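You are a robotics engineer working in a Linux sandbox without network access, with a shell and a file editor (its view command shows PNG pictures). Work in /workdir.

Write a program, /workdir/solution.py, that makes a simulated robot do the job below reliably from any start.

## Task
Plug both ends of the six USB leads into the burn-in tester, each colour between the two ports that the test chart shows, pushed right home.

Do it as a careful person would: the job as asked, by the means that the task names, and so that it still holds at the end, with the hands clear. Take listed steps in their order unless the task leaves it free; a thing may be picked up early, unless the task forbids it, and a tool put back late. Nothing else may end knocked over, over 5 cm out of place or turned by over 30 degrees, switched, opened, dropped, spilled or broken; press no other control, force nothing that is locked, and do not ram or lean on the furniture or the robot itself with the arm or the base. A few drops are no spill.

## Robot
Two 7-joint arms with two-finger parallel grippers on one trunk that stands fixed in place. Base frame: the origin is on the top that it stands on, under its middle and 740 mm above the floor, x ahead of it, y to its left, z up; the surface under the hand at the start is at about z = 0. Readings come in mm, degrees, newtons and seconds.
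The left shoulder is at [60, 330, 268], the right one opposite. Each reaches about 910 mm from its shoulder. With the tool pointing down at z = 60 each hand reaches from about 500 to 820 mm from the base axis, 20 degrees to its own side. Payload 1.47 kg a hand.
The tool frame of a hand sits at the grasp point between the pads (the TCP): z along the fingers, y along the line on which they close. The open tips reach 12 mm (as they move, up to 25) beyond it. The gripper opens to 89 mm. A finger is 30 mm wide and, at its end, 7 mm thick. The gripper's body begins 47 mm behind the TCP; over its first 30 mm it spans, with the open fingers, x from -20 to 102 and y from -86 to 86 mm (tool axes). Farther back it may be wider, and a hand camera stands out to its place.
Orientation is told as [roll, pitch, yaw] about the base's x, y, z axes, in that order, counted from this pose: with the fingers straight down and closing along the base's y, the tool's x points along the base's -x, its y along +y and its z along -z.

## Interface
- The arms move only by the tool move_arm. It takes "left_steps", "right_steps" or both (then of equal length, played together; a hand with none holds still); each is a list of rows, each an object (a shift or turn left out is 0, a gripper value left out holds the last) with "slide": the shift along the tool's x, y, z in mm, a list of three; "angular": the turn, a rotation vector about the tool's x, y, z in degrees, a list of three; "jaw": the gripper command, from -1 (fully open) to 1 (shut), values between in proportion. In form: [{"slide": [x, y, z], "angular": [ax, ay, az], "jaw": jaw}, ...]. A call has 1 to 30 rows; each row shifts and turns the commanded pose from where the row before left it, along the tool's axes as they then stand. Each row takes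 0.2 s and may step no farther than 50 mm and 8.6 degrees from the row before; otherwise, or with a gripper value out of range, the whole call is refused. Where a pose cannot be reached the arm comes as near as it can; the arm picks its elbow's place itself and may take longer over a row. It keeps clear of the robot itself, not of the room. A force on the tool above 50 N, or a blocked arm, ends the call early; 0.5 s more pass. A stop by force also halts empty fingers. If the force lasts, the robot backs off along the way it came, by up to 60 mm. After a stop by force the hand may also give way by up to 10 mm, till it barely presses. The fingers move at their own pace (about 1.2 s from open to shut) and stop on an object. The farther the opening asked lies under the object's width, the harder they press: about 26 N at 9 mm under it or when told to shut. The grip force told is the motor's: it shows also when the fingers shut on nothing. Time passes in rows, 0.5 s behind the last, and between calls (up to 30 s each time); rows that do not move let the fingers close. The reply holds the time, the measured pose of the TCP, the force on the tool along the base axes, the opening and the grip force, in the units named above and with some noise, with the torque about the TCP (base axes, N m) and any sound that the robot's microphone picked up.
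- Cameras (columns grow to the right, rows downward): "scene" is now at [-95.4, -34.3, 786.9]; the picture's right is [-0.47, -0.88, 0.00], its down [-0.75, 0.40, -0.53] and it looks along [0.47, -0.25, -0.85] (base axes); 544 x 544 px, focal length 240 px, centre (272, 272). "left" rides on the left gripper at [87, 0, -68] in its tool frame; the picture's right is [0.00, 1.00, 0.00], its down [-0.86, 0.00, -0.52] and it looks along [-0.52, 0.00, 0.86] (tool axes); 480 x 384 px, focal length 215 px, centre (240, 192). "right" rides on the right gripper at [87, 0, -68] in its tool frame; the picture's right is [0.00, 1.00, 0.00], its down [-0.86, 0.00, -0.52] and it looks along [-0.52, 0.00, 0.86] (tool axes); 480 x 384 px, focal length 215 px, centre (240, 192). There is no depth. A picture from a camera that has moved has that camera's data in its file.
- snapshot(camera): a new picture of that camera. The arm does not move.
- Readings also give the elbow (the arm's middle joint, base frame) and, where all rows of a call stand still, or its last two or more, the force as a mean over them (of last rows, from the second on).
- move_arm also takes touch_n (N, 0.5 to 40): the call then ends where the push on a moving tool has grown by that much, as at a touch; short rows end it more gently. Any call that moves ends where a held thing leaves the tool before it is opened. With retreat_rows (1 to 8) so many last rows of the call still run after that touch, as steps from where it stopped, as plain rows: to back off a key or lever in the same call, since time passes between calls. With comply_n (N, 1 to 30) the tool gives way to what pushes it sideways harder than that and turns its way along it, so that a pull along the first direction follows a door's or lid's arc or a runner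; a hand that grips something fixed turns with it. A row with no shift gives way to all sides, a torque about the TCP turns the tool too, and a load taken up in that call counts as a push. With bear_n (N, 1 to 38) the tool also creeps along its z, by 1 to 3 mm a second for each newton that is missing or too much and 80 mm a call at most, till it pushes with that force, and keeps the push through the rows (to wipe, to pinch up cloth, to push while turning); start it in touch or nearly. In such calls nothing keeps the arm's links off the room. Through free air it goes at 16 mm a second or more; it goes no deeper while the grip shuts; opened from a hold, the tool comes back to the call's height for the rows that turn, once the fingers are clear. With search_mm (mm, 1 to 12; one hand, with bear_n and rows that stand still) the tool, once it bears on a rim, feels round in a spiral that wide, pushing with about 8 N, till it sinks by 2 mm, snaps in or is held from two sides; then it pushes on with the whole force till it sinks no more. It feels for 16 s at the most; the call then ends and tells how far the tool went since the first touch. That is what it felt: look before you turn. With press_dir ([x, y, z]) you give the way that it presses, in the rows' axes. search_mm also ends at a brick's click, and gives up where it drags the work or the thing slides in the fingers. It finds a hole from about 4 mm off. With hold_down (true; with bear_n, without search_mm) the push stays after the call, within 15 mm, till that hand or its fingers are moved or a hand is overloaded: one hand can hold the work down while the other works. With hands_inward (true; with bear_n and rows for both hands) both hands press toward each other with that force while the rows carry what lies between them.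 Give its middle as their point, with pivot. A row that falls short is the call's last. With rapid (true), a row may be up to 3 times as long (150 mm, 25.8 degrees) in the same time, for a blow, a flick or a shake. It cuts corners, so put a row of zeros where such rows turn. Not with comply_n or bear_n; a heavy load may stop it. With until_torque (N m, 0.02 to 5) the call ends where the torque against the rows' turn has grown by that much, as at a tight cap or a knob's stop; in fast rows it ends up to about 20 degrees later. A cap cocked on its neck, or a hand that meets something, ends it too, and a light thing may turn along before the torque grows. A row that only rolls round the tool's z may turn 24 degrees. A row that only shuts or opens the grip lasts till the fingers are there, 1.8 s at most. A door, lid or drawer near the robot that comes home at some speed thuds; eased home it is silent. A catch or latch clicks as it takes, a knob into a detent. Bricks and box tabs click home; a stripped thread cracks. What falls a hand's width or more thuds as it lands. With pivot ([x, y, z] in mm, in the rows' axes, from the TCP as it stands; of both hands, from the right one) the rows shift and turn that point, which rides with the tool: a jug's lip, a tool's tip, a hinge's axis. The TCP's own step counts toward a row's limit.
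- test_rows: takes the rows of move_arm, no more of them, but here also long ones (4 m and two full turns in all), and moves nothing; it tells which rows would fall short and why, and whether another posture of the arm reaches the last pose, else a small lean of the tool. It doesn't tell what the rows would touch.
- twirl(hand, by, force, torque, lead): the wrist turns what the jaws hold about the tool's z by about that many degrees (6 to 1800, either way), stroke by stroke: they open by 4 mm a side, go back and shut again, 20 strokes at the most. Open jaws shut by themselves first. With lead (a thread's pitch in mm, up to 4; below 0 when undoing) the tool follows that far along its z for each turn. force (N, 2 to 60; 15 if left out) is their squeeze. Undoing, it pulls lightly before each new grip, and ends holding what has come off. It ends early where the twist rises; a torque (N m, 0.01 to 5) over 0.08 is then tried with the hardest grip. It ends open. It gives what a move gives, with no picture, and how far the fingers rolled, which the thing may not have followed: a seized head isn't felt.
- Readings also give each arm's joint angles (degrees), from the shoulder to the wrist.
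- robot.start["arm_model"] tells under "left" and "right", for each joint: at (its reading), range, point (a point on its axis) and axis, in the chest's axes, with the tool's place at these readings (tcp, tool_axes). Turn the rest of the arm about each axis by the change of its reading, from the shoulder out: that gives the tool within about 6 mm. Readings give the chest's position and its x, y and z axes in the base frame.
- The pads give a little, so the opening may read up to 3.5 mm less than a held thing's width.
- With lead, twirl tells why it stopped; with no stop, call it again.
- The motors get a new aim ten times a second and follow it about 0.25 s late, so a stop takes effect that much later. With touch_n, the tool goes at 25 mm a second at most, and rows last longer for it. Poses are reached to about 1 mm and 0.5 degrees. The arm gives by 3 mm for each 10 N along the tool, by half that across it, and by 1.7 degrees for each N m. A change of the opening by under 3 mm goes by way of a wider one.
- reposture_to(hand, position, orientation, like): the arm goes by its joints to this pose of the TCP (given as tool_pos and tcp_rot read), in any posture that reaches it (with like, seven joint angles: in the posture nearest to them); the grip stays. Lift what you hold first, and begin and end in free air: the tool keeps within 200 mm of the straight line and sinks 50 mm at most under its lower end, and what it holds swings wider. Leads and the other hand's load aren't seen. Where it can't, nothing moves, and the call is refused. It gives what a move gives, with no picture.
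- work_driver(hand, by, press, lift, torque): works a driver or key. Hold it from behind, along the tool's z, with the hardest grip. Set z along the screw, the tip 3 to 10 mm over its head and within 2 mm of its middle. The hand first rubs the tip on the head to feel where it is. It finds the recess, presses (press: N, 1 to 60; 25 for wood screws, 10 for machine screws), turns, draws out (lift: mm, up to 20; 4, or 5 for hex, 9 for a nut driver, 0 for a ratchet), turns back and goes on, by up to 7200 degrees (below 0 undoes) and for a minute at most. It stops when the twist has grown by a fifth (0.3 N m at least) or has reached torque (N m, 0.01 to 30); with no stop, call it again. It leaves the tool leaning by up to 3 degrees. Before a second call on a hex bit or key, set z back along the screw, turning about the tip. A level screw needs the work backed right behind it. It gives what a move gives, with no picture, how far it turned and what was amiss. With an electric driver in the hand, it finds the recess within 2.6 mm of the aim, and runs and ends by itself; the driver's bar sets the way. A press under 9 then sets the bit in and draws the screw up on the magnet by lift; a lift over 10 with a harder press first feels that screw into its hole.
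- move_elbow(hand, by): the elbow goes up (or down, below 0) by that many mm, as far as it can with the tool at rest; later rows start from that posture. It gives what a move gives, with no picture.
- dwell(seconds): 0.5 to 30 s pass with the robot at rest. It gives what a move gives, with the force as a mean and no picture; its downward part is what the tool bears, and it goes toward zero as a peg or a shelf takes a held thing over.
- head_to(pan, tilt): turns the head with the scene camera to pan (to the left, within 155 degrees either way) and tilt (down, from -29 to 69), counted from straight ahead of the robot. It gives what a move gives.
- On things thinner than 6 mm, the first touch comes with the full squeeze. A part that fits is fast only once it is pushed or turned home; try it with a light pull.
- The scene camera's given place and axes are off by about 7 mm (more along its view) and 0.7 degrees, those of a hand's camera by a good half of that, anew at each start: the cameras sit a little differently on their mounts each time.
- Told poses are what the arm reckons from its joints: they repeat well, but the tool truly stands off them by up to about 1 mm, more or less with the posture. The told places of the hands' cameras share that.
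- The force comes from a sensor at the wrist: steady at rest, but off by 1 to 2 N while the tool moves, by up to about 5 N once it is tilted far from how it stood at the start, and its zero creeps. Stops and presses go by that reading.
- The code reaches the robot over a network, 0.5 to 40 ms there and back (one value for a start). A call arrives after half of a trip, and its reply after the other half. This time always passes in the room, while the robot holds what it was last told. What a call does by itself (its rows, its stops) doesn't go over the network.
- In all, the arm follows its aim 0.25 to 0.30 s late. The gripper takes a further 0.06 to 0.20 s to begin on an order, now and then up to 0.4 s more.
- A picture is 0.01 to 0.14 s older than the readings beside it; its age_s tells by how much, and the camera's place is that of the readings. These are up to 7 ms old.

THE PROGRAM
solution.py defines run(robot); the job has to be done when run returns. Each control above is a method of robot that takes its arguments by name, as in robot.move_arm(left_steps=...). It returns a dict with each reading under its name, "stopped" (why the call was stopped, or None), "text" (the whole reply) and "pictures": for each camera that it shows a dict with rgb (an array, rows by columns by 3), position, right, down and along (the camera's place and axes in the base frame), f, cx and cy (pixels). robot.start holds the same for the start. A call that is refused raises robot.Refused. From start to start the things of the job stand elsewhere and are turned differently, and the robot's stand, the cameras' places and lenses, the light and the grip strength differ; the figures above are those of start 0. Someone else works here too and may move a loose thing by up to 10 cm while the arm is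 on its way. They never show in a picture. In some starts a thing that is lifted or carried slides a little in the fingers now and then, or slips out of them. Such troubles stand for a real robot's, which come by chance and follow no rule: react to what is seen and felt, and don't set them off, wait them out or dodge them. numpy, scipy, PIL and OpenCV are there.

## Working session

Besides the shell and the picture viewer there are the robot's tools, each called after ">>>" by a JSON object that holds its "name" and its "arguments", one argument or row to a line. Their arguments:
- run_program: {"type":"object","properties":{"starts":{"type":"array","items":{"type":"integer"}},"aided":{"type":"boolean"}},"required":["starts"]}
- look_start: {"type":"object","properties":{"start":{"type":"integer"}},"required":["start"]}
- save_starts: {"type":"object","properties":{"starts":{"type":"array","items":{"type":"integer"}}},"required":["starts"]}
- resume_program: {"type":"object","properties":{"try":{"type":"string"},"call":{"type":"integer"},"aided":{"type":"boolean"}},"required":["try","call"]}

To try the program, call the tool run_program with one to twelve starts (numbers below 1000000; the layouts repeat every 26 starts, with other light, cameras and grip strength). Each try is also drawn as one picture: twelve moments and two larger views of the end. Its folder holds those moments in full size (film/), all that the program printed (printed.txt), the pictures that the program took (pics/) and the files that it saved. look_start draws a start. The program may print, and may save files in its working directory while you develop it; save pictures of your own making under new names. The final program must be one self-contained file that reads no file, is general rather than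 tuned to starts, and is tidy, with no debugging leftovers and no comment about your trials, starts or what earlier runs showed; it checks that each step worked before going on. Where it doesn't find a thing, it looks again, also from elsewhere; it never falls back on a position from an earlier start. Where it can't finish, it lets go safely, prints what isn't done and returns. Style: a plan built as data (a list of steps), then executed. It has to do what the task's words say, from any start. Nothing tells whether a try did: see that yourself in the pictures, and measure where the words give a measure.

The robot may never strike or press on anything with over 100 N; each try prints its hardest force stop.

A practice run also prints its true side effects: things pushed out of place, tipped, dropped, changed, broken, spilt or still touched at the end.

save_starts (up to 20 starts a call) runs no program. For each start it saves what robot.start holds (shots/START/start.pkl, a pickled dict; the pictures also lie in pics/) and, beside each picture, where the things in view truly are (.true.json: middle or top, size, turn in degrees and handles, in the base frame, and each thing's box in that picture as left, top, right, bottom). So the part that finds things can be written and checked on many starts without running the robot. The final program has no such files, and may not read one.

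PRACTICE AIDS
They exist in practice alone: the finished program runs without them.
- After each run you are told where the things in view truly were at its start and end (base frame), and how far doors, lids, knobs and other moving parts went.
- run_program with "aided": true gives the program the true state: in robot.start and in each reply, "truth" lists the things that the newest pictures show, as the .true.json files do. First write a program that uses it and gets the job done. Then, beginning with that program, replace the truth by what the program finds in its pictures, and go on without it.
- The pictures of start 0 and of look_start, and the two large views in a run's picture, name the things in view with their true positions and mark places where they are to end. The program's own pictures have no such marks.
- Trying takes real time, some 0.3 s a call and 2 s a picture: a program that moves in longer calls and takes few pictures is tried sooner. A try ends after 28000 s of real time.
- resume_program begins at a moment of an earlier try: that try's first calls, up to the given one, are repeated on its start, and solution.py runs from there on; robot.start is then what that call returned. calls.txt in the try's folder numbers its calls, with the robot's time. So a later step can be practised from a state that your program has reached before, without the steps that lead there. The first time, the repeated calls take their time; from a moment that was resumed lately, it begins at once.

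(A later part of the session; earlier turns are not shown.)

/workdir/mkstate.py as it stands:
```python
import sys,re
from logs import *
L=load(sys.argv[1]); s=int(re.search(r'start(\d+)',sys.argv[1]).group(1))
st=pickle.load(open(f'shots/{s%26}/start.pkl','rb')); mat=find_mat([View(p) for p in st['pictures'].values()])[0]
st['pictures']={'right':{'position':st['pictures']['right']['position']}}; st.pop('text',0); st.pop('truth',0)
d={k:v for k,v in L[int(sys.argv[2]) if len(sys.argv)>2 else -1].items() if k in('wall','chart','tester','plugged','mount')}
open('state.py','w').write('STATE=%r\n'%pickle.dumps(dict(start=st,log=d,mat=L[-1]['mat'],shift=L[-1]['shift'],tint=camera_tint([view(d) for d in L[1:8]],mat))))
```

```bash
cd /workdir; cat src/p8c_plugging.py
```

```text
# ---------------------------------------------------------------- plugging a lead in
# A lying plug cannot be gripped so that it could be pushed down into a port. So the left hand holds the lead up by
# its slim plug, and the right hand takes first the hanging wide plug and then the slim one from behind.

LOW_CORNER = np.array([-FINGER_HALF_WIDTH, 0.0, FINGER_REACH])    # of the fingers, in the tool frame
CARRY_HEIGHT = 480.0    # of the TCP, with a hanging lead clear of the plugged ones


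def rear_grip(angle, free):
    """The tool in a plug's frame, holding it from behind at an angle and leaving so much of the body's front free."""
    axes = hand_axes(0, 90 - angle)
    back = free + 2 * FINGER_HALF_WIDTH * np.sin(np.radians(angle))
    return Pose((-back, 0, np.interp(angle, (0, 20), (-13, -7))) - axes @ LOW_CORNER, axes)


def port_pose(tester, kind, column):
    """The pose of a plug that sits home in a port, its z toward the tester's nearer side."""
    outward = np.sign(kind.row) * Y
    return tester @ Pose((PORT_COLUMNS[column], kind.row, 1.0), np.column_stack([-Z, np.cross(outward, -Z), outward]))


def squared(held, edgewise):
    """A plug's pose in the tool frame once the fingers have shut on it. They set right only a slight roll."""
    along = unit(held.R[:, 0] * (1, 0, 1))
    across = np.sign(held.R[1, 1]) * Y
    square = Pose(held.p * (1, 0, 1), np.column_stack([along, across, np.cross(along, across)]))
    roll = 90 if edgewise else np.degrees(np.arcsin(square.R[:, 2] @ held.R[:, 1]))
    return square @ Pose(R=turn(X, roll * (abs(roll) > 20)))


def way_to_port(port, grip, out):
    return [port.shifted(110 * Z + out * port.R[:, 2]) @ grip, port.shifted(35 * Z + out / 2 * port.R[:, 2]) @ grip]


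def way_from_port(port, tool):
    clear = tool.shifted(-25 * tool.R[:, 2] + 10 * port.R[:, 2] + 10 * Z)
    return [clear, clear.shifted(150 * Z + 50 * port.R[:, 2] * (port.R[0, 2] > 0))]


def with_cable(balls, foot, length, radius):
    """An arm's balls, and more for a cable that runs straight up from a point."""
    centres = foot + np.outer(np.arange(0, length, radius), Z)
    return np.r_[centres, balls[0]], np.r_[np.full(len(centres), radius), balls[1]]


class Plugging:
    """The work on one lead."""

    def __init__(self, bench, colour):
        self.bench, self.arm, self.left, self.room, self.colour = bench, bench.arm, bench.left, bench.room, colour
        self.gripped = None    # the kind of plug that the right hand has shut on
        self.held = None       # that plug's pose in the tool frame
        self.span = None       # the fingers' opening on it
        self.handover = None   # how the left hand got the lead
        self.seated = set()    # the kinds of plug that are home
        self.wanted_gap = -2   # between the lead and the tester
        self.setbacks = 0

    @property
    def in_right_hand(self):
        return self.gripped is not None and abs(self.arm.opening - self.span) < 2

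    def port(self, kind, room=None):
        return port_pose((room or self.room).tester, kind, self.bench.columns[self.colour, kind])

    def port_place(self, kind):
        return PORT_COLUMNS[self.bench.columns[self.colour, kind]], kind.row

    def note_unplugged(self, *kinds):
        if len(self.seated) == 2:
            self.bench.loose.append(self.colour)
        for kind in kinds:
            self.seated.remove(kind)
            self.room.plugged.remove(self.port_place(kind))

    def note_setback(self, trouble):
        self.setbacks += 1
        self.bench.stirred = set(self.bench.loose)
        if isinstance(trouble, Caught):
            self.wanted_gap = 10.0

    # ------------------------------------------------------------ the ways of the two hands

    def high_station(self, room):
        """Where the left hand holds the slim plug while the wide one hangs free, and the room then."""
        station = self.left.station(self.port(WIDE, room).out(-10 * Z), 435, 55, (630, 850))
        return station, replace(room, other_arm=with_cable(self.left.shape(station), self.hanging(station).p - 10 * Z, 160, 9))

    def low_station(self, room):
        """Where the left hand holds the slim plug while the wide one is in its port, and the room then."""
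        port = self.port(WIDE, room)
        station = self.left.station(port.out(-50 * Z), 245, 55, (480, 900))
        return station, replace(room, other_arm=with_cable(self.left.shape(station), port.p, 230, 25))

    @staticmethod
    def hanging(station):
        """Where the wide plug is to be expected under the left hand."""
        behind = heading(-station.R[:, 0])
        return Pose(station.p + turn(Z, behind) @ (54, 6, -211), turn(Z, behind + 15) @ turn(Y, 90))

    def pick_ways(self, plug, room):
        others = self.bench.other_discs(self.colour)
        for opening, grip in product((OPEN, 18.0), upright_grips(plug)):
            if finger_room(grip, opening, others) > 0 and (opening == OPEN or finger_room(grip, OPEN, others) <= 0):
                outward = np.clip(340 - norm((grip.p - self.arm.model.base)[:2]), 0, 100)
                lift = [grip.shifted(60 * Z), grip.shifted(220 * Z + outward * X)]
                yield Approach(lift[0], [([grip, *lift], room)], (grip, opening, lift))

    def give_ways(self):
        places = (self.port(WIDE).p, self.room.tester.p, *(np.array([x, self.bench.mat[1] + y, 0]) for x in (380, 300) for y in (0, 100)))
        for place, dip, twist in product(places, (30, 10), (0, 180)):
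            station = self.left.station(place, 440, dip)
            grip = station @ Pose(R=turn(X, twist)) @ self.held.inverse()
            if grip.R[:, 2] @ station.R @ (0, 1, 1) < 0.1:
                away = [grip.shifted(-40 * grip.R[:, 2] - back * station.R[:, 0] * (1, 1, 0)) for back in (0, 90)]
                room = replace(self.room, other_arm=self.left.shape(*self.left.way_in(station)))
                yield Approach(away[0], [([grip, *away], room)], (station, grip, away), CARRY_HEIGHT)

    def wide_way(self, room, plug, angle, asides):
        """The approach for taking the hanging plug to its port, after looks from so far to its sides."""
        high, low, port, grip = self.high_station(room)[0], self.low_station(room)[0], self.port(WIDE, room), rear_grip(angle, 2.5)
        looks = [plug @ Pose((0, y, 35)) @ grip for y in (*asides, 0)]
        down = [*way_to_port(port, grip, 40), port @ grip, *way_from_port(port, port @ grip)]
        return Approach(looks[0], [([*looks, plug @ grip], replace(room, other_arm=self.left.shape(high))),
                                   (down, replace(room, other_arm=self.left.shape(low)))], (plug, grip, looks), 200)

    def looking_ways(self, room):
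        for angle, aside in product((30, 24), (65, 45)):
            yield self.wide_way(room, self.hanging(self.high_station(room)[0]), angle, (aside, -aside))

    def taking_ways(self, plug):
        for twist, angle in product((0, 180, 8, -8, 172, -172), (30, 24, 38)):
            yield self.wide_way(self.room, plug @ Pose(R=turn(X, twist)), angle, ())

    def back_ways(self, room):
        station, port = self.low_station(room)[0], self.port(SLIM, room)
        for angle, camera_inward in ((15, 1), (5, 1), (-5, 1), (-15, 1), (5, 0), (-5, 0), (-15, 0), (-25, 1), (-25, 0)):
            grip = Pose(R=turn(X, 180 * (angle < 0))) @ rear_grip(abs(angle), 7.5) @ Pose(R=turn(Z, 180 * (camera_inward != (angle < 0))))
            down = [*way_to_port(port, grip, 18), port @ grip, *way_from_port(port, port @ grip)]
            yield Approach((station @ grip).shifted(30 * station.R[:, 2] + 40 * Z),
                           [([station @ grip], replace(room, other_arm=self.left.shape(*self.left.way_in(station)))),
                            (down, replace(room, other_arm=None))], grip, 370)

    def unplug_ways(self, kind):
        port, room = self.port(kind), replace(self.room, plugged=[place for place in self.room.plugged if place != self.port_place(kind)])
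        for angle in (30, 20, 10, 0):
            grip = port @ rear_grip(angle, 4)
            way = [*way_from_port(port, grip)[::-1], grip]
            yield Approach(way[0], [([*way, grip.shifted(250 * Z)], room)], way)

    def laying_ways(self):
        """The approaches for laying the lead out on a free lane of the mat, with the slim plug toward the robot."""
        trail, others = (1 if self.gripped is SLIM else -1) * X, self.bench.other_discs(self.colour)[:, :3]
        lanes = self.bench.mat + grid(np.arange(-100, 101, 10), np.arange(-230, 231, 20)) * (trail + Y)
        tools = [Pose(R=hand_axes(facing, lean)) for lean in (0, -20) for facing in (0, 180)]
        for lane in sorted(lanes, key=lambda lane: -min(self.room.distance(lane).min() / 2 - 15, cdist(lane, others).min()))[:8]:
            for tool in tools:
                plug = tool @ self.held
                if plug.R[:, 0] @ trail < 0.3:
                    lowest = min(lowest_point(self.gripped, plug.p, plug.R), tool.out([LOW_CORNER, LOW_CORNER * (-1, 1, 1)])[:, 2].min())
                    way = [tool.shifted(lane[0] + along * trail + (up - lowest) * Z) for along, up in ((170, 310), (170, 220), (60, 140), (0, 4))]
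                    yield Approach(way[0], [([*way, way[-1].shifted(90 * Z)], self.room)], way, CARRY_HEIGHT)

    def ports_in_reach(self, room):
        return (self.arm.could_enter(self.back_ways(room), self.low_station(room)[1])
                and self.arm.could_enter(self.looking_ways(room), self.high_station(room)[1]))

    def tester_places(self):
        """Poses of the tester that leave the lead uncovered and stand on no plug, the best first."""
        bench, tester, found = self.bench, self.room.tester, []
        lead, bare = bench.leads[self.colour], replace(self.room, tester=None)
        ends = Lead(np.concatenate([other.path[[0, -1]] for other in bench.leads.values()]), None)
        rim = grid(np.linspace(-120, 120, 9), (-60, 60), -25).reshape(-1, 3)
        for along, ahead in product(range(-330, 331, 15), range(-45, 106, 15)):
            place = tester.shifted(along * tester.R[:, 0] + ahead * X)
            clear = min(bare.distance(place.out(rim)).min(), norm(place.out(rim) - self.arm.model.base).min() - 70)
            plugs, *passed = (ends.gap_to(tester.part_way(place, part)) for part in (1, 0.75, 0.5, 0.25))
            if clear > 20 and plugs > 28 and min(passed) > min(ends.gap_to(tester), 12) - 3 and lead.gap_to(place) > self.wanted_gap + 15:
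                covered = sum(other.gap_to(place) < 10 for other in bench.leads.values())
                found.append((np.hypot(along, 1.5 * ahead) + 2 * max(45 - lead.gap_to(place), 0) + 50 * covered + 2 * max(45 - plugs, 0), place))
        return [place for _, place in sorted(found, key=lambda pair: pair[0])]

    def tester_goal(self):
        places = self.tester_places()
        for least in (6, 2.5):
            failed = [self.room.tester]
            for place in places:
                if all(place.gap(other)[0] > 20 for other in failed):
                    if self.arm.could_enter(slide_ways(self.bench, place), self.room, 0, least) and self.ports_in_reach(replace(self.room, tester=place)):
                        return place
                    failed.append(place)
        raise NoWay("there is no place for the tester")

    # ------------------------------------------------------------ the steps

    def make_way(self):
        """Moves the tester if it stands on the lead, or where the arm cannot serve the lead's ports."""
        for _ in range(4):
            if self.bench.lead(self.colour).gap_to(self.room.tester) > self.wanted_gap and self.ports_in_reach(self.room):
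                return
            move_tester(self.bench, self.tester_goal())
        raise Trouble("the tester is still in the way")

    def bring_within_reach(self):
        failed = []
        for _ in range(6):
            lead = self.bench.lead(self.colour)
            if self.arm.could_enter(self.pick_ways(lead.plug(SLIM), self.room), self.room):
                return
            failed.append(lead.path[0])
            drag(self.bench, self.colour, failed)
        raise Trouble("the slim plug stays out of reach")

    def shut_on(self, kind, plug, any_roll=False):
        opening, (_, width, thickness) = self.arm.grip(0), kind.body
        if not (thickness - 0.8 if any_roll else width - 2) < opening < width + 2.5:
            raise Trouble(f"the fingers missed the {kind.name} plug")
        self.gripped, self.span, self.held = kind, opening, squared(self.arm.pose.inverse() @ plug, opening < thickness + 2)

    def check_hold(self):
        if not self.in_right_hand:
            raise Trouble(f"the {self.gripped.name} plug slipped out")

    def release(self, opening):
        self.arm.grip(opening)
        self.gripped = None

    def pick_up(self):
        bench, arm, lead = self.bench, self.arm, self.bench.lead(self.colour)
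        arm.grip(OPEN)
        plug = bench.locate_slim(self.colour)
        grip, opening, lift = arm.enter(self.pick_ways(plug, self.room))
        arm.grip(opening)
        set_down_fingers(arm, grip)
        self.shut_on(SLIM, plug, any_roll=True)
        if arm.move(*lift, mm=10, touch=6):
            arm.move(grip.shifted(3 * Z), mm=15)
            self.release(OPEN)
            raise Caught("the lead is caught")
        del bench.leads[self.colour]
        bench.stirred |= {colour for colour, other in bench.leads.items() if cdist(lead.path, other.path).min() < 25}

    def give_to_left(self):
        arm, left = self.arm, self.left
        arm.rise(CARRY_HEIGHT)
        station, grip, away = self.handover = arm.enter(self.give_ways())
        arm.move(grip, settle=1)
        self.check_hold()
        left.come(station)
        left.grip(0)
        if not left.holds:
            raise Trouble("the left hand missed the slim plug")
        self.release(28)
        arm.move(*away)

    def take_wide(self):
        bench, arm, left = self.bench, self.arm, self.left
        station, room = self.high_station(self.room)
        arm.keep_clear(left.shape(left.aim, station))
        left.move(station)
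        self.room.other_arm = room.other_arm
        views = []
        for pose in arm.enter(self.looking_ways(self.room))[2]:
            arm.move(pose, settle=2)
            views.append(arm.look())
        plug, merit = bench.locate_hanging(self.colour, views, self.hanging(station))
        NOTE(self.colour, 'hang', round(merit, 2), ERR(self.colour, WIDE, plug), self.hanging(station).into(plug.p).round(), round(self.hanging(station).gap(plug)[1]))
        if merit < 0.22:
            raise Trouble("the hanging plug is not to be seen")
        plumb = Pose(plug.out(-11.5 * X), turn(Z, heading(plug.R[:, 2])) @ turn(Y, 90)) @ Pose(11.5 * X)
        bench.track_tester(views[-1], 8)
        plug, grip, _ = arm.enter(self.taking_ways(plumb.part_way(plug, 0.5)))
        NOTE(self.colour, 'take', round(wrap(heading(plug.R[:, 2]) - heading(plumb.R[:, 2]))), round(np.degrees(np.arcsin(grip.R[0, 0]))))
        arm.move(plug @ grip, mm=10, settle=2)
        self.shut_on(WIDE, plug)

    def bring_wide_down(self):
        station = self.low_station(self.room)[0]
        self.left.move_with_right(station, way_to_port(self.port(WIDE), self.held.inverse(), 40))
        self.room.other_arm = self.left.shape(station)

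    def take_slim(self):
        arm, left = self.arm, self.left
        station, room = self.low_station(self.room)
        left.move(station)
        self.room.other_arm = room.other_arm
        arm.grip(OPEN)
        grip = arm.enter(self.back_ways(self.room))
        arm.move(station @ grip, mm=10, settle=2)
        self.shut_on(SLIM, station)
        left.park()
        arm.move(*way_to_port(self.port(SLIM), self.held.inverse(), 18), mm=15, degrees=6)

    def push_home(self, kind):
        arm, length = self.arm, kind.shell[0]

        def above(height, aside=0.0):
            return self.port(kind) @ Pose((-height, 0, aside)) @ self.held.inverse()

        def depth():
            return length - self.room.tester.into((arm.pose @ self.held).p)[2]

        for aside in (0, 0) if self.left.holds else (0, 0, 5, -5):
            arm.move(above(length + 4, aside), mm=12, settle=3)
            if self.bench.track_tester(arm.look(), 1.5):
                arm.move(above(length + 4, aside), mm=12, settle=3)
            self.check_hold()
            unloaded, arm.heard = arm.force, ""
            NOTE(self.colour, 'held', ERR(self.colour, kind, arm.pose @ self.held))
            arm.move(above(length - 6, aside), mm=2, touch=4)
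            first = depth()
            entered = depth() > 2.5 or arm.press(-Z, 12, rows=3, search_mm=5)
            if entered and "snap" not in arm.heard:
                arm.press(-Z, 22)
            if "snap" in arm.heard:
                arm.press(-Z, 18, rows=3)
            NOTE(self.colour, kind.name, '%.1f %.1f' % (first, depth()), [arm.heard], self.port(kind).into((arm.pose @ self.held).p)[1:])
            arm.relax(unloaded)
            if "snap" in arm.heard:
                break
            arm.shift(max(depth() + 4, 2) * Z, mm=5)
        else:
            raise Trouble(f"the {kind.name} plug does not go in")
        self.seated.add(kind)
        self.room.plugged.append(self.port_place(kind))
        if len(self.seated) == 2:
            self.bench.loose.remove(self.colour)
        self.release(kind.body[1] + 9)
        arm.aim = arm.pose
        arm.move(*way_from_port(self.port(kind), arm.aim), mm=20, settle=2)
        arm.aim = arm.pose

    # ------------------------------------------------------------ the steps after a mishap

    def back_out(self):
        self.gripped = None
        self.arm.back_out()

    def take_back(self):
        """Undoes the handover."""
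        arm, left, (station, grip, away) = self.arm, self.left, self.handover
        arm.keep_clear(left.shape(left.aim, station))
        left.move(station)
        self.room.other_arm = left.shape(station)
        arm.go(away[1], ([away[0], grip], replace(self.room, other_arm=left.shape(*left.way_in(station)))), height=370)
        arm.move(away[0], grip, mm=15, settle=2)
        self.shut_on(SLIM, station, any_roll=True)

    def unplug(self, kind):
        arm = self.arm
        arm.grip(kind.body[1] + 9)
        if arm.move(*arm.enter(self.unplug_ways(kind)), mm=10, touch=6):
            raise Trouble("the hand met something on its way to the plug")
        self.note_unplugged(kind)
        self.shut_on(kind, self.port(kind))
        arm.shift(22 * Z, mm=2)
        if arm.shift(230 * Z, mm=10, touch=7):
            self.release(OPEN)
            raise Trouble("the lead is caught among the others")

    def lay_down(self):
        arm = self.arm
        arm.rise(CARRY_HEIGHT)
        *way, last = arm.enter(self.laying_ways())
        arm.move(*way, last.shifted(25 * Z), mm=15)
        arm.move(last, mm=5, touch=4)
        self.release(OPEN + 6)
        arm.shift(90 * Z, mm=20)
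```

```bash
cd /workdir; cat src/p3_arm.py
```

```text
# ---------------------------------------------------------------- moving the arm

TOOL_AT_ZERO = np.diag([-1.0, 1.0, -1.0])
OPEN = 22.0            # the fingers' opening on the way to a plug
FREE_HEIGHT = 280.0    # of the TCP, clear of all that is on the bench


def read_pose(reply, side):
    return Pose(reply[side + "_tool_pos"], Rotation.from_euler("xyz", reply[side + "_tcp_rot"], degrees=True).as_matrix() @ TOOL_AT_ZERO)


def pose_arguments(pose):
    return {"position": pose.p.tolist(), "orientation": Rotation.from_matrix(pose.R @ TOOL_AT_ZERO).as_euler("xyz", degrees=True).tolist()}


def rows_along(start, poses):
    return [{"slide": a.into(b.p).tolist(), "angular": np.degrees(rotvec(a.R.T @ b.R)).tolist()}
            for a, b in zip([start] + poses, poses)]


def raised(pose, height):
    return pose.shifted(max(0.0, height - pose.p[2]) * Z)


def jaw_row(opening):
    return {"jaw": float(np.clip(1 - opening / 44.5, -1, 1))}


@dataclass
class Approach:
    """One way for the right arm to go about a piece of work."""
    pose: Pose       # where it begins, in free air
    legs: list       # the way on from there
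    detail: object   # what the work needs to know of this choice
    height: float = FREE_HEIGHT    # at which the hand travels there


class Arm:
    """The right arm with its gripper and camera."""

    def __init__(self, robot, room):
        self.robot, self.room, self.reply = robot, room, robot.start
        self.model = Kinematics(robot.start, "right")
        self.aim = self.pose    # the commanded pose
        self.entry = self.pose  # where the last approach began
        self.trail = []         # the poses that it came by in its present posture, the latest first
        self.camera_shift = self.pose.out(CAMERA_PLACE) - robot.start["pictures"]["right"]["position"]
        self.mount = np.zeros(6)    # how the camera sits off its told pose
        self.asked_opening, self.heard = None, ""

    @property
    def pose(self):
        return read_pose(self.reply, "right")

    @property
    def posture(self):
        return np.radians(self.reply["right_joint angles"])

    @property
    def opening(self):
        return self.reply["right_width"]

    @property
    def force(self):
        return np.array(self.reply.get("right_mean force", self.reply["right_wrist_force"]))

    def note(self, reply):
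        self.reply = reply
        self.heard += str(reply.get("heard") or "")
        return reply["stopped"]

    def give_up_move(self, stopped):
        """After a stop that the tool did not feel, a link is against something: eases off to where there is most room."""
        self.aim = self.pose
        if norm(self.force) < 6 and "blocked" in stopped:
            places = self.aim.p + 25 * unit(list(product((-1, 0, 1), repeat=3)))
            q, miss = self.model.solve(np.tile(self.posture, (len(places), 1)), Pose(places, self.aim.R), 4)
            free = Pose(places[np.argmax(self.model.clearance(q, self.room, self.opening) - 10 * miss)], self.aim.R)
            self.note(self.robot.move_arm(right_steps=rows_along(self.aim, self.aim.steps_to(free, 8, 8)), touch_n=8))
            self.aim = self.pose
        raise Trouble(f"the arm was stopped ({stopped})")

    def move(self, *waypoints, mm=35.0, degrees=8.0, touch=None, settle=0):
        """Goes straight through the waypoints at so many mm and degrees a row. Tells whether a touch ended it."""
        poses = subdivide(self.aim, waypoints, mm, degrees) + [waypoints[-1]] * settle
        options = {} if touch is None else {"touch_n": touch}
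        self.trail = [*waypoints[-2::-1], self.aim, *self.trail][:12]
        for i in range(0, len(poses), 30):
            part = poses[i:i + 30]
            stopped = self.note(self.robot.move_arm(right_steps=rows_along(self.aim, part), **options))
            if stopped and "as much as was asked" in stopped:
                here = self.pose
                self.aim = min([self.aim] + subdivide(self.aim, part, 0.25, 0.25), key=lambda pose: np.hypot(*pose.gap(here)))
                return True
            if stopped:
                self.give_up_move(stopped)
            self.aim = part[-1]
            far, angle = self.aim.gap(self.pose)
            if far > 6 + 0.4 * norm(self.force) or angle > 5:
                self.aim = self.pose
                raise FellShort("the arm fell short of its way")
        return False

    def shift(self, by, **options):
        return self.move(self.aim.shifted(by), **options)

    def press(self, direction, newtons, rows=6, **options):
        """Bears in a direction with a force; the commanded pose is then unknown until `relax`."""
        return self.note(self.robot.move_arm(right_steps=[{}] * rows, bear_n=newtons,
                                              press_dir=(direction @ self.pose.R).tolist(), **options))

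    def relax(self, unloaded):
        """Gives way till the force is about what it was in free air."""
        for _ in range(5):
            push = self.force - unloaded
            if norm(push) < 3.5:
                break
            self.note(self.robot.move_arm(right_steps=[{"slide": (push * (0.12, 0.12, 0.27) @ self.pose.R).tolist()}, {}]))
        self.aim = self.pose

    def grip(self, opening):
        if opening != self.asked_opening:
            self.note(self.robot.move_arm(right_steps=[jaw_row(opening)]))
        self.asked_opening = opening
        return self.opening

    def rest(self, seconds=0.5):
        self.note(self.robot.dwell(seconds=seconds))

    def grade(self, *legs):
        return self.model.follow(self.posture[None], self.aim, legs, self.opening)[1][0]

    def ways_out(self, pose, height):
        """Ways from a pose up into the open, well away from the robot and the wall."""
        base, high = self.model.base, raised(pose, height)
        out = np.maximum(pose.p, (150, self.room.wall_y + 200, 0)) * (1, 1, 0) - base
        for reach in ((310, 480), (380, 400)):
            end = Pose(base + unit(out) * np.clip(norm(out), *reach) + high.p[2] * Z, pose.R)
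            yield from ([high, end], [pose.part_way(high, 0.5), end], [end])

    def rise(self, height):
        """Goes up into the open, as near to a height as its posture allows. From a dead end it first goes back as it came."""
        back = [raised(pose, self.aim.p[2]) for pose in (self.aim, *self.trail)]
        least = min(0, self.grade(([self.aim], self.room)) - 1)
        for (count, pose), part in product(enumerate(back), (1, 0.75, 0.5, 0)):
            ways = [back[1:count + 1] + way for way in self.ways_out(pose, pose.p[2] + part * (height - pose.p[2]))]
            grades = np.minimum([self.grade((way, self.room)) for way in ways], 10)
            if grades.max() >= least:
                self.move(*ways[np.argmax(grades)], mm=48)
                return

    def keep_clear(self, balls):
        """Steps aside from where the other arm is going to be."""
        swept, best = replace(self.room, other_arm=balls, shy=True), (-np.inf, self.aim)
        for shift in sorted(product((0, 60, 120), (0, -60, 60, -120), (0, 60, -60)), key=norm):
            q, grade = self.model.follow(self.posture[None], self.aim, [([self.aim.shifted(shift)], self.room)], self.opening)
            margin = min(grade[0], self.model.clearance(q, swept, self.opening)[0])
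            best = max(best, (margin, self.aim.shifted(shift)), key=lambda pair: pair[0])
            if margin > 3:
                break
        self.move(best[1])

    def turn_joints(self, q):
        """Goes by the joints to a posture not far off. Tells whether the robot took the order."""
        pose = self.model.pose(q)
        try:
            stopped = self.note(self.robot.reposture_to(hand="right", **pose_arguments(pose), like=np.degrees(q).tolist()))
        except self.robot.Refused as e:
            NOTE('refused', str(e)[:60], np.degrees(self.posture).round(), np.degrees(q).round(), self.pose.p.round(), pose.p.round())
            return False
        self.aim, self.trail = pose, []
        if stopped:
            self.give_up_move(stopped)
        return True

    def take_posture(self, goal):
        """Goes to a posture by the joints, round the things of the room. With a load, the robot takes only short strides."""
        route, stuck = [], False
        for _ in range(50):
            route = route or self.model.route(self.posture, goal, replace(self.room, shy=True), self.opening, stuck)
            if route is None:
                break
            far = np.abs(route[0] - self.posture)
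            for count in sorted({1 + int(far[:6].max() / 0.8), *(1 + int(far.max() / stride) for stride in (0.8, 0.5, 0.3, 0.15))}):
                q = self.posture + (route[0] - self.posture) / count
                stuck = not self.turn_joints(q)
                if not stuck:
                    break
            if not stuck and count == len(route) == 1:
                return
            route = [] if stuck or np.abs(q - self.posture).max() > 0.3 else route[count == 1:]
        raise NoWay("no free way for the arm")

    def plan_entry(self, pose, legs, height):
        """The grade, the posture in the open and the way from there that suit a pose and the legs after it best."""
        model, shy, best = self.model, replace(self.room, shy=True), (-np.inf, -1.0, None, None)
        if not all(room.takes_hand(p, self.opening) for poses, room in [([pose], shy), *legs] for p in poses):
            return best[1:]
        q = model.postures(pose, self.posture, 400)
        grade = model.follow(q, pose, [([pose], shy), *legs], self.opening)[1]
        q, grade = q[grade >= 0], grade[grade >= 0]
        for way in self.ways_out(pose, height) if len(q) else ():
            outside, onward = model.follow(q, pose, [(way, shy)], self.opening)
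            whole = np.minimum.reduce([grade, onward, model.clearance(outside, shy, self.opening)])
            merit = np.minimum(whole, 16) - 100 * (whole < 0) - 0.8 * norm(outside - self.posture) - model.swivel(q) / 40
            i = np.argmax(merit)
            if merit[i] > best[0]:
                best = merit[i], whole[i], outside[i], way[::-1] + [pose]
            if best[1] >= min(10, grade.max() - 1):
                break
        return best[1:]

    def go(self, pose, *legs, height=FREE_HEIGHT, least=0):
        """Goes to a pose in free air, in a posture from which it can go on along the legs with at least some grade."""
        shy, plan = replace(self.room, shy=True), None
        ways = [[pose], [raised(self.aim, height), raised(pose, height), pose]]
        if not shy.takes_hand(pose, self.opening):
            raise NoWay("no room for the hand")
        for attempt in range(4):
            grades = [self.grade((way, shy), *legs) for way in ways]
            way = ways[np.argmax(np.minimum(grades, 10))]
            if max(grades) < 10:
                plan = plan or self.plan_entry(pose, legs, height)
            if max(grades) >= (10 if plan is None else max(least, plan[0] - 4) if attempt == 0 else 0):
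                return self.move(*way, mm=48, settle=2)
            if plan[0] < least:
                break
            self.rise(height)
            self.take_posture(plan[1])
            ways = [[pose], plan[2]]
        raise NoWay("the arm cannot get there")

    def enter(self, approaches):
        """Goes to the beginning of the first approach that it has room for, and gives that one's detail."""
        for way in approaches:
            try:
                self.go(way.pose, *way.legs, height=way.height, least=2)
                self.entry = way.pose
                return way.detail
            except NoWay:
                continue
        raise NoWay("the arm has no room for it")

    def back_out(self):
        """Opens the fingers and draws them off whatever they are at."""
        self.grip(max(self.opening, OPEN + 3))
        self.aim = self.pose
        far, angle = self.aim.gap(self.entry)
        poses = [self.entry] * (far < 90 and angle < 25) + [(self.aim @ Pose(-30 * Z)).shifted(up * Z) for up in (30, 0)] + [self.aim]
        self.move(max(poses, key=lambda pose: min(self.grade(([pose], self.room)), -6)), mm=15)

    def could_enter(self, approaches, room, opening=OPEN, least=6):
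        trial = copy(self)
        trial.room, trial.reply = room, dict(self.reply, right_width=opening)
        return any(trial.plan_entry(way.pose, way.legs, way.height)[0] >= least for way in approaches)

    def look(self):
        view = View(self.robot.snapshot(camera="right")["pictures"]["right"], self.camera_shift, self.mount)
        half = self.opening / 2
        for s in (-1, 1):
            for near, far, low, high, x in ((-1.5, 9, 5, 28, 17), (-1.5, 16, -25, 12, 17), (-1.5, 22, -45, -17, 21), (10, 75, -55, -26, 18)):
                corners = [(a, s * (half + b), c) for a in (-x, x) for b in (near, far) for c in (low, high)]
                cv2.fillConvexPoly(view.free, cv2.convexHull(view.project(self.pose.out(corners)).astype(np.int32)), 0)
        view.free[335:] = 0
        return view


class LeftHand:
    """The left hand, which holds a lead by the front of its slim plug. Its poses are told as those of that plug."""

    GRIP = Pose((FINGER_HALF_WIDTH - 4.5, 9 - FINGER_REACH, 0), np.column_stack([X, -Z, Y]))    # in the plug's frame
    HEIGHT = 440.0
    PARKED = 15.0    # the arm's heading when it is out of the way

    def __init__(self, arm):
        self.arm, self.robot, self.model = arm, arm.robot, Kinematics(arm.robot.start, "left")
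        self.aim = self.pose

    @property
    def pose(self):
        return read_pose(self.arm.reply, "left") @ self.GRIP.inverse()

    @property
    def opening(self):
        return self.arm.reply["left_width"]

    @property
    def force(self):
        return np.array(self.arm.reply["left_wrist_force"])

    @property
    def holds(self):
        return abs(self.opening - SLIM.body[2]) < 2

    def station(self, place, height=HEIGHT, dip=0.0, reach=(560, 850)):
        """The pose over a place, or as near as suits the arm, with the arm pointing straight at it."""
        out = (place - self.model.base) * (1, 1, 0)
        return Pose(self.model.base + unit(out) * np.clip(norm(out), *reach) + height * Z, turn(Z, heading(out) - 90) @ turn(Y, dip))

    def drawn_in(self, bearing):
        return self.station(self.model.base + toward(bearing), 510, reach=(440, 440))

    def bearing(self, pose):
        return heading(pose.p - self.model.base)

    def posture(self, pose):
        tool = pose @ self.GRIP
        return self.model.solve_from(np.radians([[0, 10, 0, 125, 0, -50 - 100 * tool.R[2, 2], 0]]), tool)[0][0]

    def shape(self, first, *onward):
        """Balls that cover the arm on its way through some poses."""
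        postures = [self.posture(first)[None]]
        for pose in subdivide(first, onward, 60, 20):
            postures.append(self.model.solve(postures[-1], pose @ self.GRIP, 4)[0])
        centres, radii = self.model.balls(np.concatenate(postures), 12.0)
        radii[:len(ARM_BALLS)] += 10
        kept = np.unique(np.round(centres / radii[:, None] * 2).reshape(-1, 3), axis=0, return_index=True)[1]
        return centres.reshape(-1, 3)[kept], np.tile(radii, len(postures))[kept]

    def _note(self, reply, aim):
        stopped, self.aim = self.arm.note(reply), aim
        if stopped or aim.gap(self.pose)[0] > 10 + norm(self.force):
            self.aim = self.pose
            raise Trouble(f"the left arm fell short of its way ({stopped or 'out of reach'})")

    def rows(self, poses):
        return rows_along(self.aim @ self.GRIP, [pose @ self.GRIP for pose in poses])

    def move(self, *waypoints, mm=35.0):
        poses = subdivide(self.aim, waypoints, mm, 7) + [waypoints[-1]]
        for i in range(0, len(poses), 30):
            self._note(self.robot.move_arm(left_steps=self.rows(poses[i:i + 30])), poses[i:i + 30][-1])

    def move_with_right(self, pose, waypoints, mm=18.0):
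        """Goes to a pose while the right hand goes through its waypoints."""
        arm = self.arm
        right = subdivide(arm.aim, waypoints, mm, 7)
        left = [self.aim.part_way(pose, (k + 1) / len(right)) for k in range(len(right))]
        for i in range(0, len(right), 30):
            reply = self.robot.move_arm(left_steps=self.rows(left[i:i + 30]), right_steps=rows_along(arm.aim, right[i:i + 30]))
            arm.aim = read_pose(reply, "right") if reply["stopped"] else right[i:i + 30][-1]
            self._note(reply, left[i:i + 30][-1])

    def grip(self, opening):
        self._note(self.robot.move_arm(left_steps=[jaw_row(opening)]), self.aim)
        return self.opening

    def swing(self, pose):
        """Goes to a pose by the joints, which also sets the elbow upright."""
        self._note(self.robot.reposture_to(hand="left", **pose_arguments(pose @ self.GRIP), like=np.degrees(self.posture(pose)).tolist()), pose)

    def arc(self, *postures):
        """The poses that the hand passes when the joints turn evenly from each posture to the next."""
        line = np.concatenate([np.linspace(a, b, 5)[1:] for a, b in zip(postures, postures[1:])])
        return [self.model.pose(q) @ self.GRIP.inverse() for q in line]

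    def get_ready(self):
        self.grip(24)
        self.move(Pose((420, 120, 440), self.aim.R), mm=44)
        self.move(*self.arc(np.radians(self.arm.reply["left_joint angles"]), self.posture(self.drawn_in(self.PARKED))), mm=44)
        self.swing(self.drawn_in(self.PARKED))

    def way_in(self, pose):
        """The poses by which it comes to a station, and leaves it."""
        return [self.drawn_in(self.bearing(pose) + 25), self.drawn_in(self.bearing(pose)), pose @ Pose((9, -40, 0)), pose]

    def way_down(self, pose):
        """The poses by which it comes down to the bench, and leaves it."""
        drawn_in = self.drawn_in(self.bearing(pose))
        upright = Pose(drawn_in.p - 130 * Z, pose.R)
        first, last = self.posture(drawn_in), self.posture(upright)
        return [drawn_in, *self.arc(first, np.r_[last[:6], first[6]], last), raised(pose, 255), raised(pose, 85), pose]

    def come(self, pose):
        _, drawn_in, before, _ = self.way_in(pose)
        self.arm.room.other_arm = self.shape(pose)
        self.swing(drawn_in)
        self.move(before, mm=44)
        self.move(pose @ Pose(8 * X), pose @ Pose(8 * X), pose, mm=15)

    def come_down(self, pose):
        drawn_in, *way, _ = self.way_down(pose)
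        self.grip(0)
        self.swing(drawn_in)
        self.move(*way, mm=40)
        self.move(pose, mm=10)

    def park(self):
        """Lets go and gets out of the way."""
        parked = self.drawn_in(self.PARKED)
        if self.aim.R[2, 1] < -0.3:
            self.move(*self.way_down(self.aim)[::-1], mm=40)
        self.grip(24)
        if self.aim.gap(self.drawn_in(self.bearing(self.aim)))[0] > 20:
            _, drawn_in, before, _ = self.way_in(self.aim)
            self.move(self.aim @ Pose(6 * X), before, before, drawn_in, mm=44)
        if self.aim.gap(parked)[0] > 20:
            self.swing(parked)
        self.arm.room.other_arm = None
```

```bash
cd /workdir; cat src/p9_plan.py src/p8b_drag.py; cat harness.py; cat exp.py
```

```text
# ---------------------------------------------------------------- the plan

MOST_SETBACKS = 9    # with one lead


@dataclass
class Step:
    text: str
    action: object
    arguments: tuple = ()
    work: Plugging = None    # the work that it is part of


def steps_of(work, *steps):
    return [Step(f"{work.colour} lead: {text}", *rest, work=work) for text, *rest in steps]


def survey_steps(bench):
    return [Step("move the left arm aside", bench.left.get_ready),
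            Step("find the tester", bench.find_tester),
            Step("measure the tester", bench.calibrate),
            Step("read the chart", bench.read_chart),
            Step("find the leads", bench.survey_leads)]


def fetch_steps(work):
    return steps_of(work, ("get the tester out of the way", work.make_way),
                    ("bring the slim plug within reach", work.bring_within_reach),
                    ("pick it up", work.pick_up),
                    ("give it to the left hand", work.give_to_left))


def wide_steps(work):
    return steps_of(work, ("take the hanging wide plug", work.take_wide),
                    ("bring the wide plug down", work.bring_wide_down),
                    ("push the wide plug home", work.push_home, (WIDE,)))


def slim_steps(work):
    return steps_of(work, ("take the slim plug back", work.take_slim),
                    ("push the slim plug home", work.push_home, (SLIM,)))


def recovery_steps(work):
    """After a mishap: the steps that finish a lead which the left hand still holds, or else get it back on the bench."""
    left, steps = work.left, []
    if left.holds or work.seated or not work.in_right_hand:
        steps += steps_of(work, ("draw the right hand off", work.back_out))
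    if left.holds and work.setbacks % 3:
        return steps + ([] if work.seated else wide_steps(work)) + slim_steps(work)
    if left.holds and not work.seated:
        steps += steps_of(work, ("take it from the left hand", work.take_back))
    steps += steps_of(work, ("move the left arm aside", left.park))
    if len(work.seated) == 1:
        steps += steps_of(work, ("measure the tester", work.bench.check_tester), ("unplug it", work.unplug, tuple(work.seated)))
    if len(work.seated) == 1 or left.holds or work.in_right_hand:
        steps += steps_of(work, ("lay it down", work.lay_down))
    return steps + steps_of(work, ("measure the tester", work.bench.check_tester))


def lead_order(bench, works):
    """The loose leads: the uncovered and the upper ones first, and from the tester outward."""
    waiting, order = [colour for colour in bench.loose if works[colour].setbacks < MOST_SETBACKS], []

    def rank(colour):
        lead = bench.leads.get(colour)
        if lead is None:
            return works[colour].setbacks // 2, 2, 0, 0
        others = [bench.leads[other] for other in waiting if other != colour and other in bench.leads]
        hemmed_in = any(finger_room(upright_grips(lead.plug(SLIM))[0], 18, other.discs()) <= 0 for other in others)
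        gap, along = lead.gap_to(bench.room.tester), bench.room.tester.into(lead.path.mean(0))[0]
        covered = gap <= works[colour].wanted_gap
        return works[colour].setbacks // 2, covered, sum(lead.lies_under(other) for other in others) + 1.5 * hemmed_in, -along if covered else gap

    while waiting:
        order.append(min(waiting, key=rank))
        waiting.remove(order[-1])
    return order


def check_ports(bench, works):
    """Looks whether the ports that should be filled are so."""
    views = bench.check_tester()
    empty = [tuple(place[:2]) for view in views for place in match_marks(view, bench.room.tester, 2)[0]]
    NOTE('empty', [place for place in empty if abs(place[1]) < 30])
    for work in works.values():
        missing = {kind for kind in work.seated if empty.count(work.port_place(kind)) > len(views) / 2}
        if missing:
            work.note_unplugged(*missing)
            raise Unplugged(work)


def job_steps(bench, works):
    steps = []
    for colour in lead_order(bench, works):
        steps += fetch_steps(works[colour]) + wide_steps(works[colour]) + slim_steps(works[colour])
    return steps + [Step("put the tester back", put_tester_back, (bench,)), Step("check the ports", check_ports, (bench, works))]


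def execute(plan, robot):
    """Does the steps, taking each off the plan. Gives what kept one from being done, or None."""
    while plan:
        TAG[0] = plan[0].text
        try:
            plan[0].action(*plan[0].arguments)
        except (Trouble, robot.Refused) as trouble:
            print(f"{plan[0].text}: {trouble}"[:130], robot.n)
            return trouble
        del plan[0]
    return None


def run(robot):
    robot = Spy(robot)
    bench = Bench(robot)
    works = {colour: Plugging(bench, colour) for colour in COLOURS}
    plan = survey_steps(bench)
    if all(execute(plan, robot) for _ in range(3)):
        print("Not done: no lead is plugged in.")
        return
    plan = job_steps(bench, works)
    for _ in range(30):
        trouble = execute(plan, robot)
        if trouble is None:
            break
        work = trouble.work if isinstance(trouble, Unplugged) else plan[0].work
        if work:
            work.note_setback(trouble)
        plan = (recovery_steps(work) if work else []) + job_steps(bench, works)
    for colour in bench.loose:
        print(f"Not done: the {colour} lead is not plugged in at both ends.")
    if bench.home and bench.home.gap(bench.room.tester)[0] > 40:
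        print("Not done: the tester is not back in its place.")
# ---------------------------------------------------------------- drawing a lead within reach

def finger_room(grip, opening, discs):
    """How far some discs stay from the ground that the fingers sweep as they shut."""
    tips = Pose(grip.out(FINGER_REACH * Z), turn(Z, heading(grip.R[:, 1]) + 90))
    half = np.array([FINGER_HALF_WIDTH, opening / 2 + 7])
    return (box_distance(tips.into(discs[:, :3])[:, :2], -half, half) - discs[:, 3]).min()


def upright_grips(plug):
    """The two upright grips on the rear of a lying slim plug, which leave its front to the left hand."""
    flat = Pose(plug.out(-15 * X), turn(Z, heading(plug.R[:, 0])))
    return [flat @ Pose((-9, 0, 23), hand_axes(facing)) for facing in (180, 0)]


def set_down_fingers(arm, grip):
    """Lowers the fingers till their tips are just clear of the bench."""
    arm.move(grip.shifted(16 * Z), mm=20, settle=2)
    if arm.move(grip.shifted(-2.5 * Z), mm=3, touch=3):
        arm.shift(1.5 * Z)
    else:
        arm.move(grip.shifted(-1 * Z))


def pinches(bench, colour):
    """The grips in which the arm can pinch a lead on the bench: (awkwardness, point of the path, pose, opening), the best first."""
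    path, others, found = bench.leads[colour].path, bench.other_discs(colour), []
    for index in (1, *range(8, LEAD_POINTS - 8, 3), LEAD_POINTS - 2):
        along = unit(path[min(index + 3, LEAD_POINTS - 1)] - path[max(index - 3, 0)])
        opening, rolls = (15.0, (0, 6, -6)) if 1 < index < LEAD_POINTS - 2 else (20.0 if index == 1 else 24.0, (0, 7, -7, 13, -13))
        for flip, lean, roll in product((0, 180), (0, -25, 25), rolls):
            axes = turn(along, roll) @ hand_axes(heading(along) + flip, lean)
            tip = path[index] * (1, 1, 0) + (opening / 2 + 7) * abs(np.sin(np.radians(roll))) * Z
            grip = Pose(tip - axes @ (-np.sign(lean) * FINGER_HALF_WIDTH, 0, FINGER_REACH), axes)
            if finger_room(grip, opening, others) > 1:
                found.append((2.5 * index + 2 * abs(lean) + 0.6 * roll ** 2, index, grip, opening))
    margins = bench.arm.model.reaches([grip for _, _, grip, _ in found], bench.room, 18)
    found = [(cost + 3 * max(10 - margin, 0), *rest) for (cost, *rest), margin in zip(found, margins) if margin > 0]
    return sorted(found, key=lambda pinch: pinch[0])


def remoteness(bench, colour, failed):
    """A function that tells how far a place of the slim plug is from those where it can be picked up (below 0: among them)."""
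    step, others, axes = 25.0, bench.other_discs(colour), bench.leads[colour].plug(SLIM).R
    points = bench.mat + grid(np.arange(-250, 126, step), np.arange(-275, 276, step), 3.0)
    good = (norm(points - bench.arm.model.base) > 205) & (norm(points[:, :, None] - failed).min(2) > 35)
    grips = [grip for point in points[good] for angle in (-20, 20) for grip in upright_grips(Pose(point, axes @ turn(Z, angle)) @ Pose(11 * X))]
    fits = (bench.arm.model.reaches(grips, bench.room, OPEN) > 4) & [finger_room(grip, OPEN, others) > 4 for grip in grips]
    good[good] = fits.reshape(-1, 2, 2).any(2).all(1)
    good = np.pad(good, 6)
    field = step * (ndimage.distance_transform_edt(~good) - np.minimum(ndimage.distance_transform_edt(good), 1.5) + good - 0.5)
    return lambda place: ndimage.map_coordinates(field, (place - points[0, 0])[1::-1, None] / step + 6, order=1, mode="nearest")[0]


def drag_plans(bench, lead, pinch, remote, farthest):
    """The cheapest ways of drawing a lead from one pinch: (cost, grip, shift, opening, the lead afterwards)."""
    (awkwardness, index, grip, opening), room, plans = pinch, bench.room, []
    for shift in grid(*[np.arange(-200, 201, 20.0)] * 2).reshape(-1, 3):
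        if 15 < norm(shift) < farthest:
            after = lead.dragged(index, shift)
            gaps = np.minimum.reduce([room.distance(after.path), norm(after.path - bench.arm.model.base) - 65, after.path[:, 0] - 20])
            crowding = np.maximum(20 - gaps[[0, -1]], 0).sum() + max(6 - gaps.min(), 0)
            plans.append((awkwardness + 0.6 * norm(shift) + 5 * remote(after.path[0]) + 2.5 * crowding, grip, shift, opening, after))
    plans = [plan for plan in sorted(plans, key=lambda plan: plan[0])[:120]
             if all(room.takes_hand(grip.shifted(part * plan[2]), opening) for part in (1, 0.25, 0.5, 0.75))][:40]
    margins = bench.arm.model.reaches([grip.shifted(plan[2]) for plan in plans], room, OPEN)
    return [plan for plan, margin in zip(plans, margins) if margin > 2][:3]


def drag_ways(bench, colour, failed):
    """The approaches for drawing a lead so that its slim plug can be picked up: in one go, or else a part of the way."""
    remote, possible = remoteness(bench, colour, failed), pinches(bench, colour)
    for count, spacing, farthest in ((10, 6, 210), (36, 1, 110)):
        tried = []
        for pinch in possible:
            if not any(abs(pinch[1] - index) < spacing and pinch[2].gap(grip)[1] < 20 for _, index, grip, _ in tried):
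                tried.append(pinch)
        plans = [plan for pinch in tried[:count] for plan in drag_plans(bench, bench.leads[colour], pinch, remote, farthest)]
        for _, grip, shift, opening, after in sorted(plans, key=lambda plan: plan[0]):
            yield Approach(grip.shifted(70 * Z), [([grip, grip.shifted(shift), grip.shifted(shift + 90 * Z)], bench.room)], (grip, shift, opening, after))


def drag(bench, colour, failed):
    """Draws a lead away from some places at which its slim plug could not be picked up."""
    arm = bench.arm
    arm.grip(18)
    grip, shift, opening, after = arm.enter(drag_ways(bench, colour, failed))
    bench.stirred = set(bench.loose)
    arm.grip(opening)
    set_down_fingers(arm, grip)
    arm.grip(opening - 7)
    arm.shift(-3 * Z, mm=1, touch=1.5)    # tilted fingers come clear of the bench as they close
    arm.grip(0)
    NOTE(colour, 'drag', arm.opening, grip.p.round(), grip.R[:, 2], shift, '->', after.path[0].round(), 'call', arm.robot.n)
    low = arm.aim
    caught = arm.move(low.shifted(10 * Z), low.shifted(shift + 10 * Z), low.shifted(shift + 2 * Z), mm=8, touch=6)
    arm.grip(opening + 4)
    arm.shift(90 * Z)
    bench.leads[colour] = after
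    if caught:
        raise Caught("the lead is caught")


import pickle, time, traceback
np.set_printoptions(precision=1, suppress=True, linewidth=200)
LOG=[]; TRUTH={}; TAG=['']
class Spy:
    def __init__(s, r): s.r=r; s.start=r.start; s.Refused=r.Refused; s.note(r.start); s.t=0
    def note(s, d):
        for t in d.get('truth',[]) or []: TRUTH[t['name']]=t
        s.t=d.get('time_s',getattr(s,'t',0))
    def __getattr__(s, n):
        f=getattr(s.r,n)
        def g(**k):
            d=f(**k); s.note(d); s.last=d; s.n=s.__dict__.get('n',0)+1
            if 'right_tool_pos' in d:
                with open('trace.txt','a') as o: print(s.n,round(s.t,1),TAG[0],n,{a:(len(b) if 'steps' in a else np.round(np.float64(b),1).tolist()) for a,b in k.items() if a not in('hand','press_dir')},'->',d['right_tool_pos'],d['right_tcp_rot'],'q',[round(a) for a in d['right_joint angles']],'F',d.get('right_mean force',d['right_wrist_force']),'w',d['right_width'],*(('L',d['left_tool_pos'],d['left_wrist_force'],d['left_width'],[round(a) for a in d['left_joint angles']]) if 'left_steps' in k or k.get('hand')=='left' else ()),d.get('heard',''),d.get('stopped') or '',{a:b for a,b in d.items() if not a.startswith(('left','right','chest','head','text','truth','pictures','time_s','stopped','heard'))} or '',file=o)
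            if d.get('stopped') and 'as much as was asked' not in d['stopped'] and 'search_mm' not in k: print('  STOP',round(s.t),n,d['stopped'][:150],d.get('right_tool_pos'),[round(a) for a in d.get('right_joint angles',[])],d.get('right_wrist_force'))
            if n=='reposture_to' and np.abs(np.array(d[k['hand']+'_joint angles'])-k['like']).max()>25: print('  REPOSTURE off',np.round(k['like']),np.round(d[k['hand']+'_joint angles']))
            return d
        return g
_look=Arm.look
def _logged(self):
    v=_look(self); d=self.robot.last
    room=self.room; P=lambda p:None if p is None else (p.p,p.R)
    LOG.append(dict(pictures={'right':dict(d['pictures']['right'],rgb=None)},truth=d.get('truth'),cam='right',tag=TAG[0]+' %d'%self.robot.t,reply={k:x for k,x in self.reply.items() if k.startswith('right')},
        shift=self.camera_shift,mount=self.mount,free=np.packbits(v.free>0),tester=P(room.tester),chart=P(room.chart),wall=room.wall_y,mat=room.mat,plugged=list(room.plugged)))
    v.index=len(LOG)-1
    with open('log.pkls','ab') as f: pickle.dump(LOG[-1],f)
    return v
Arm.look=_logged
def tr(*keys):
    for n,t in TRUTH.items():
        if any(k in n for k in keys) and 'lead' not in n: print('   T',n,t['centre'],t.get('yaw'),t.get('tilt'),t.get('foot_top_z'))
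def resumed(robot):
    """Bench from an earlier run's log (embedded by mkstate.py)."""
    S=pickle.loads(STATE); robot=Spy(robot); now=robot.dwell(seconds=.5); robot.start=S['start']
    b=Bench.__new__(Bench); b.robot=robot; d=S['log']
    b.room=Room(S['mat'],0.,Pose(*d['chart']),Pose(*d['tester']),d['plugged']); b.mat=S['mat']
    b.arm=Arm(robot,b.room); b.arm.reply=now; b.arm.aim=b.arm.pose; b.arm.mount=d['mount']
    b.left=LeftHand(b.arm); b.tint=S['tint']; b.arm.camera_shift=S['shift']; b.home=None; b.loose=list(COLOURS); b.leads={}; b.stirred=set(COLOURS)
    b.columns={(c,k):k.labels.index(l) for k,ls in ((WIDE,'123456'),(SLIM,'CAEBFD')) for c,l in zip(COLOURS,ls)}
    return b
def NOTE(*a):
    with open('notes.txt','a') as o: print(*a,file=o)
def ERR(c,k,P):
    g=TRUTH.pop(f'{c} {k.name} plug',None)
    return g and str(P.into(g['centre'])-(-(k.body[0]-k.shell[0])/2,0,0))+' t%s'%g.get('tilt')
SQ=[26]; PEEK=lambda arm:''
def run(robot):
    R=[robot.dwell(seconds=.5)]; along=toward(-74.); T={}
    def bear(rows,n=30):
        steps={s+'_steps':[{'slide':(r[i]@read_pose(R[0],s).R).tolist()} for r in rows] for i,s in enumerate(('left','right'))}
        d=R[0]=robot.move_arm(**steps,bear_n=n,hands_inward=True); show(d)
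    def show(d):
        for t in robot.snapshot(camera='scene').get('truth',[]): T[t['name']]=t
        t=T.get('burn-in tester',{})
        print(d['left_tool_pos'],d['left_tcp_rot'],d['left_wrist_force'],d['right_tool_pos'],d['right_wrist_force'],t.get('centre'),t.get('tilt'),t.get('foot_top_z'),T.get('red usb lead',{}).get('centre'),(d['stopped'] or '')[:60])
    show(R[0]); both=np.array([along,along]); L=np.array([1,0])[:,None]
    bear([2*both]*3+[L*5*(Z+along/6)]*8); print(R[0]['text'][:100],R[0].get('heard'),R[0]['left_joint angles'])
    bear([L*.6*Z]*12,24)
    bear([2*both]*2+[L*2*Z]*4,24)
    bear([L*2*Z]*3,24)
    bear([L*2*Z]*3,24)
    bear([L*2*Z]*3,24)
    print(R[0]['left_moment'])
```

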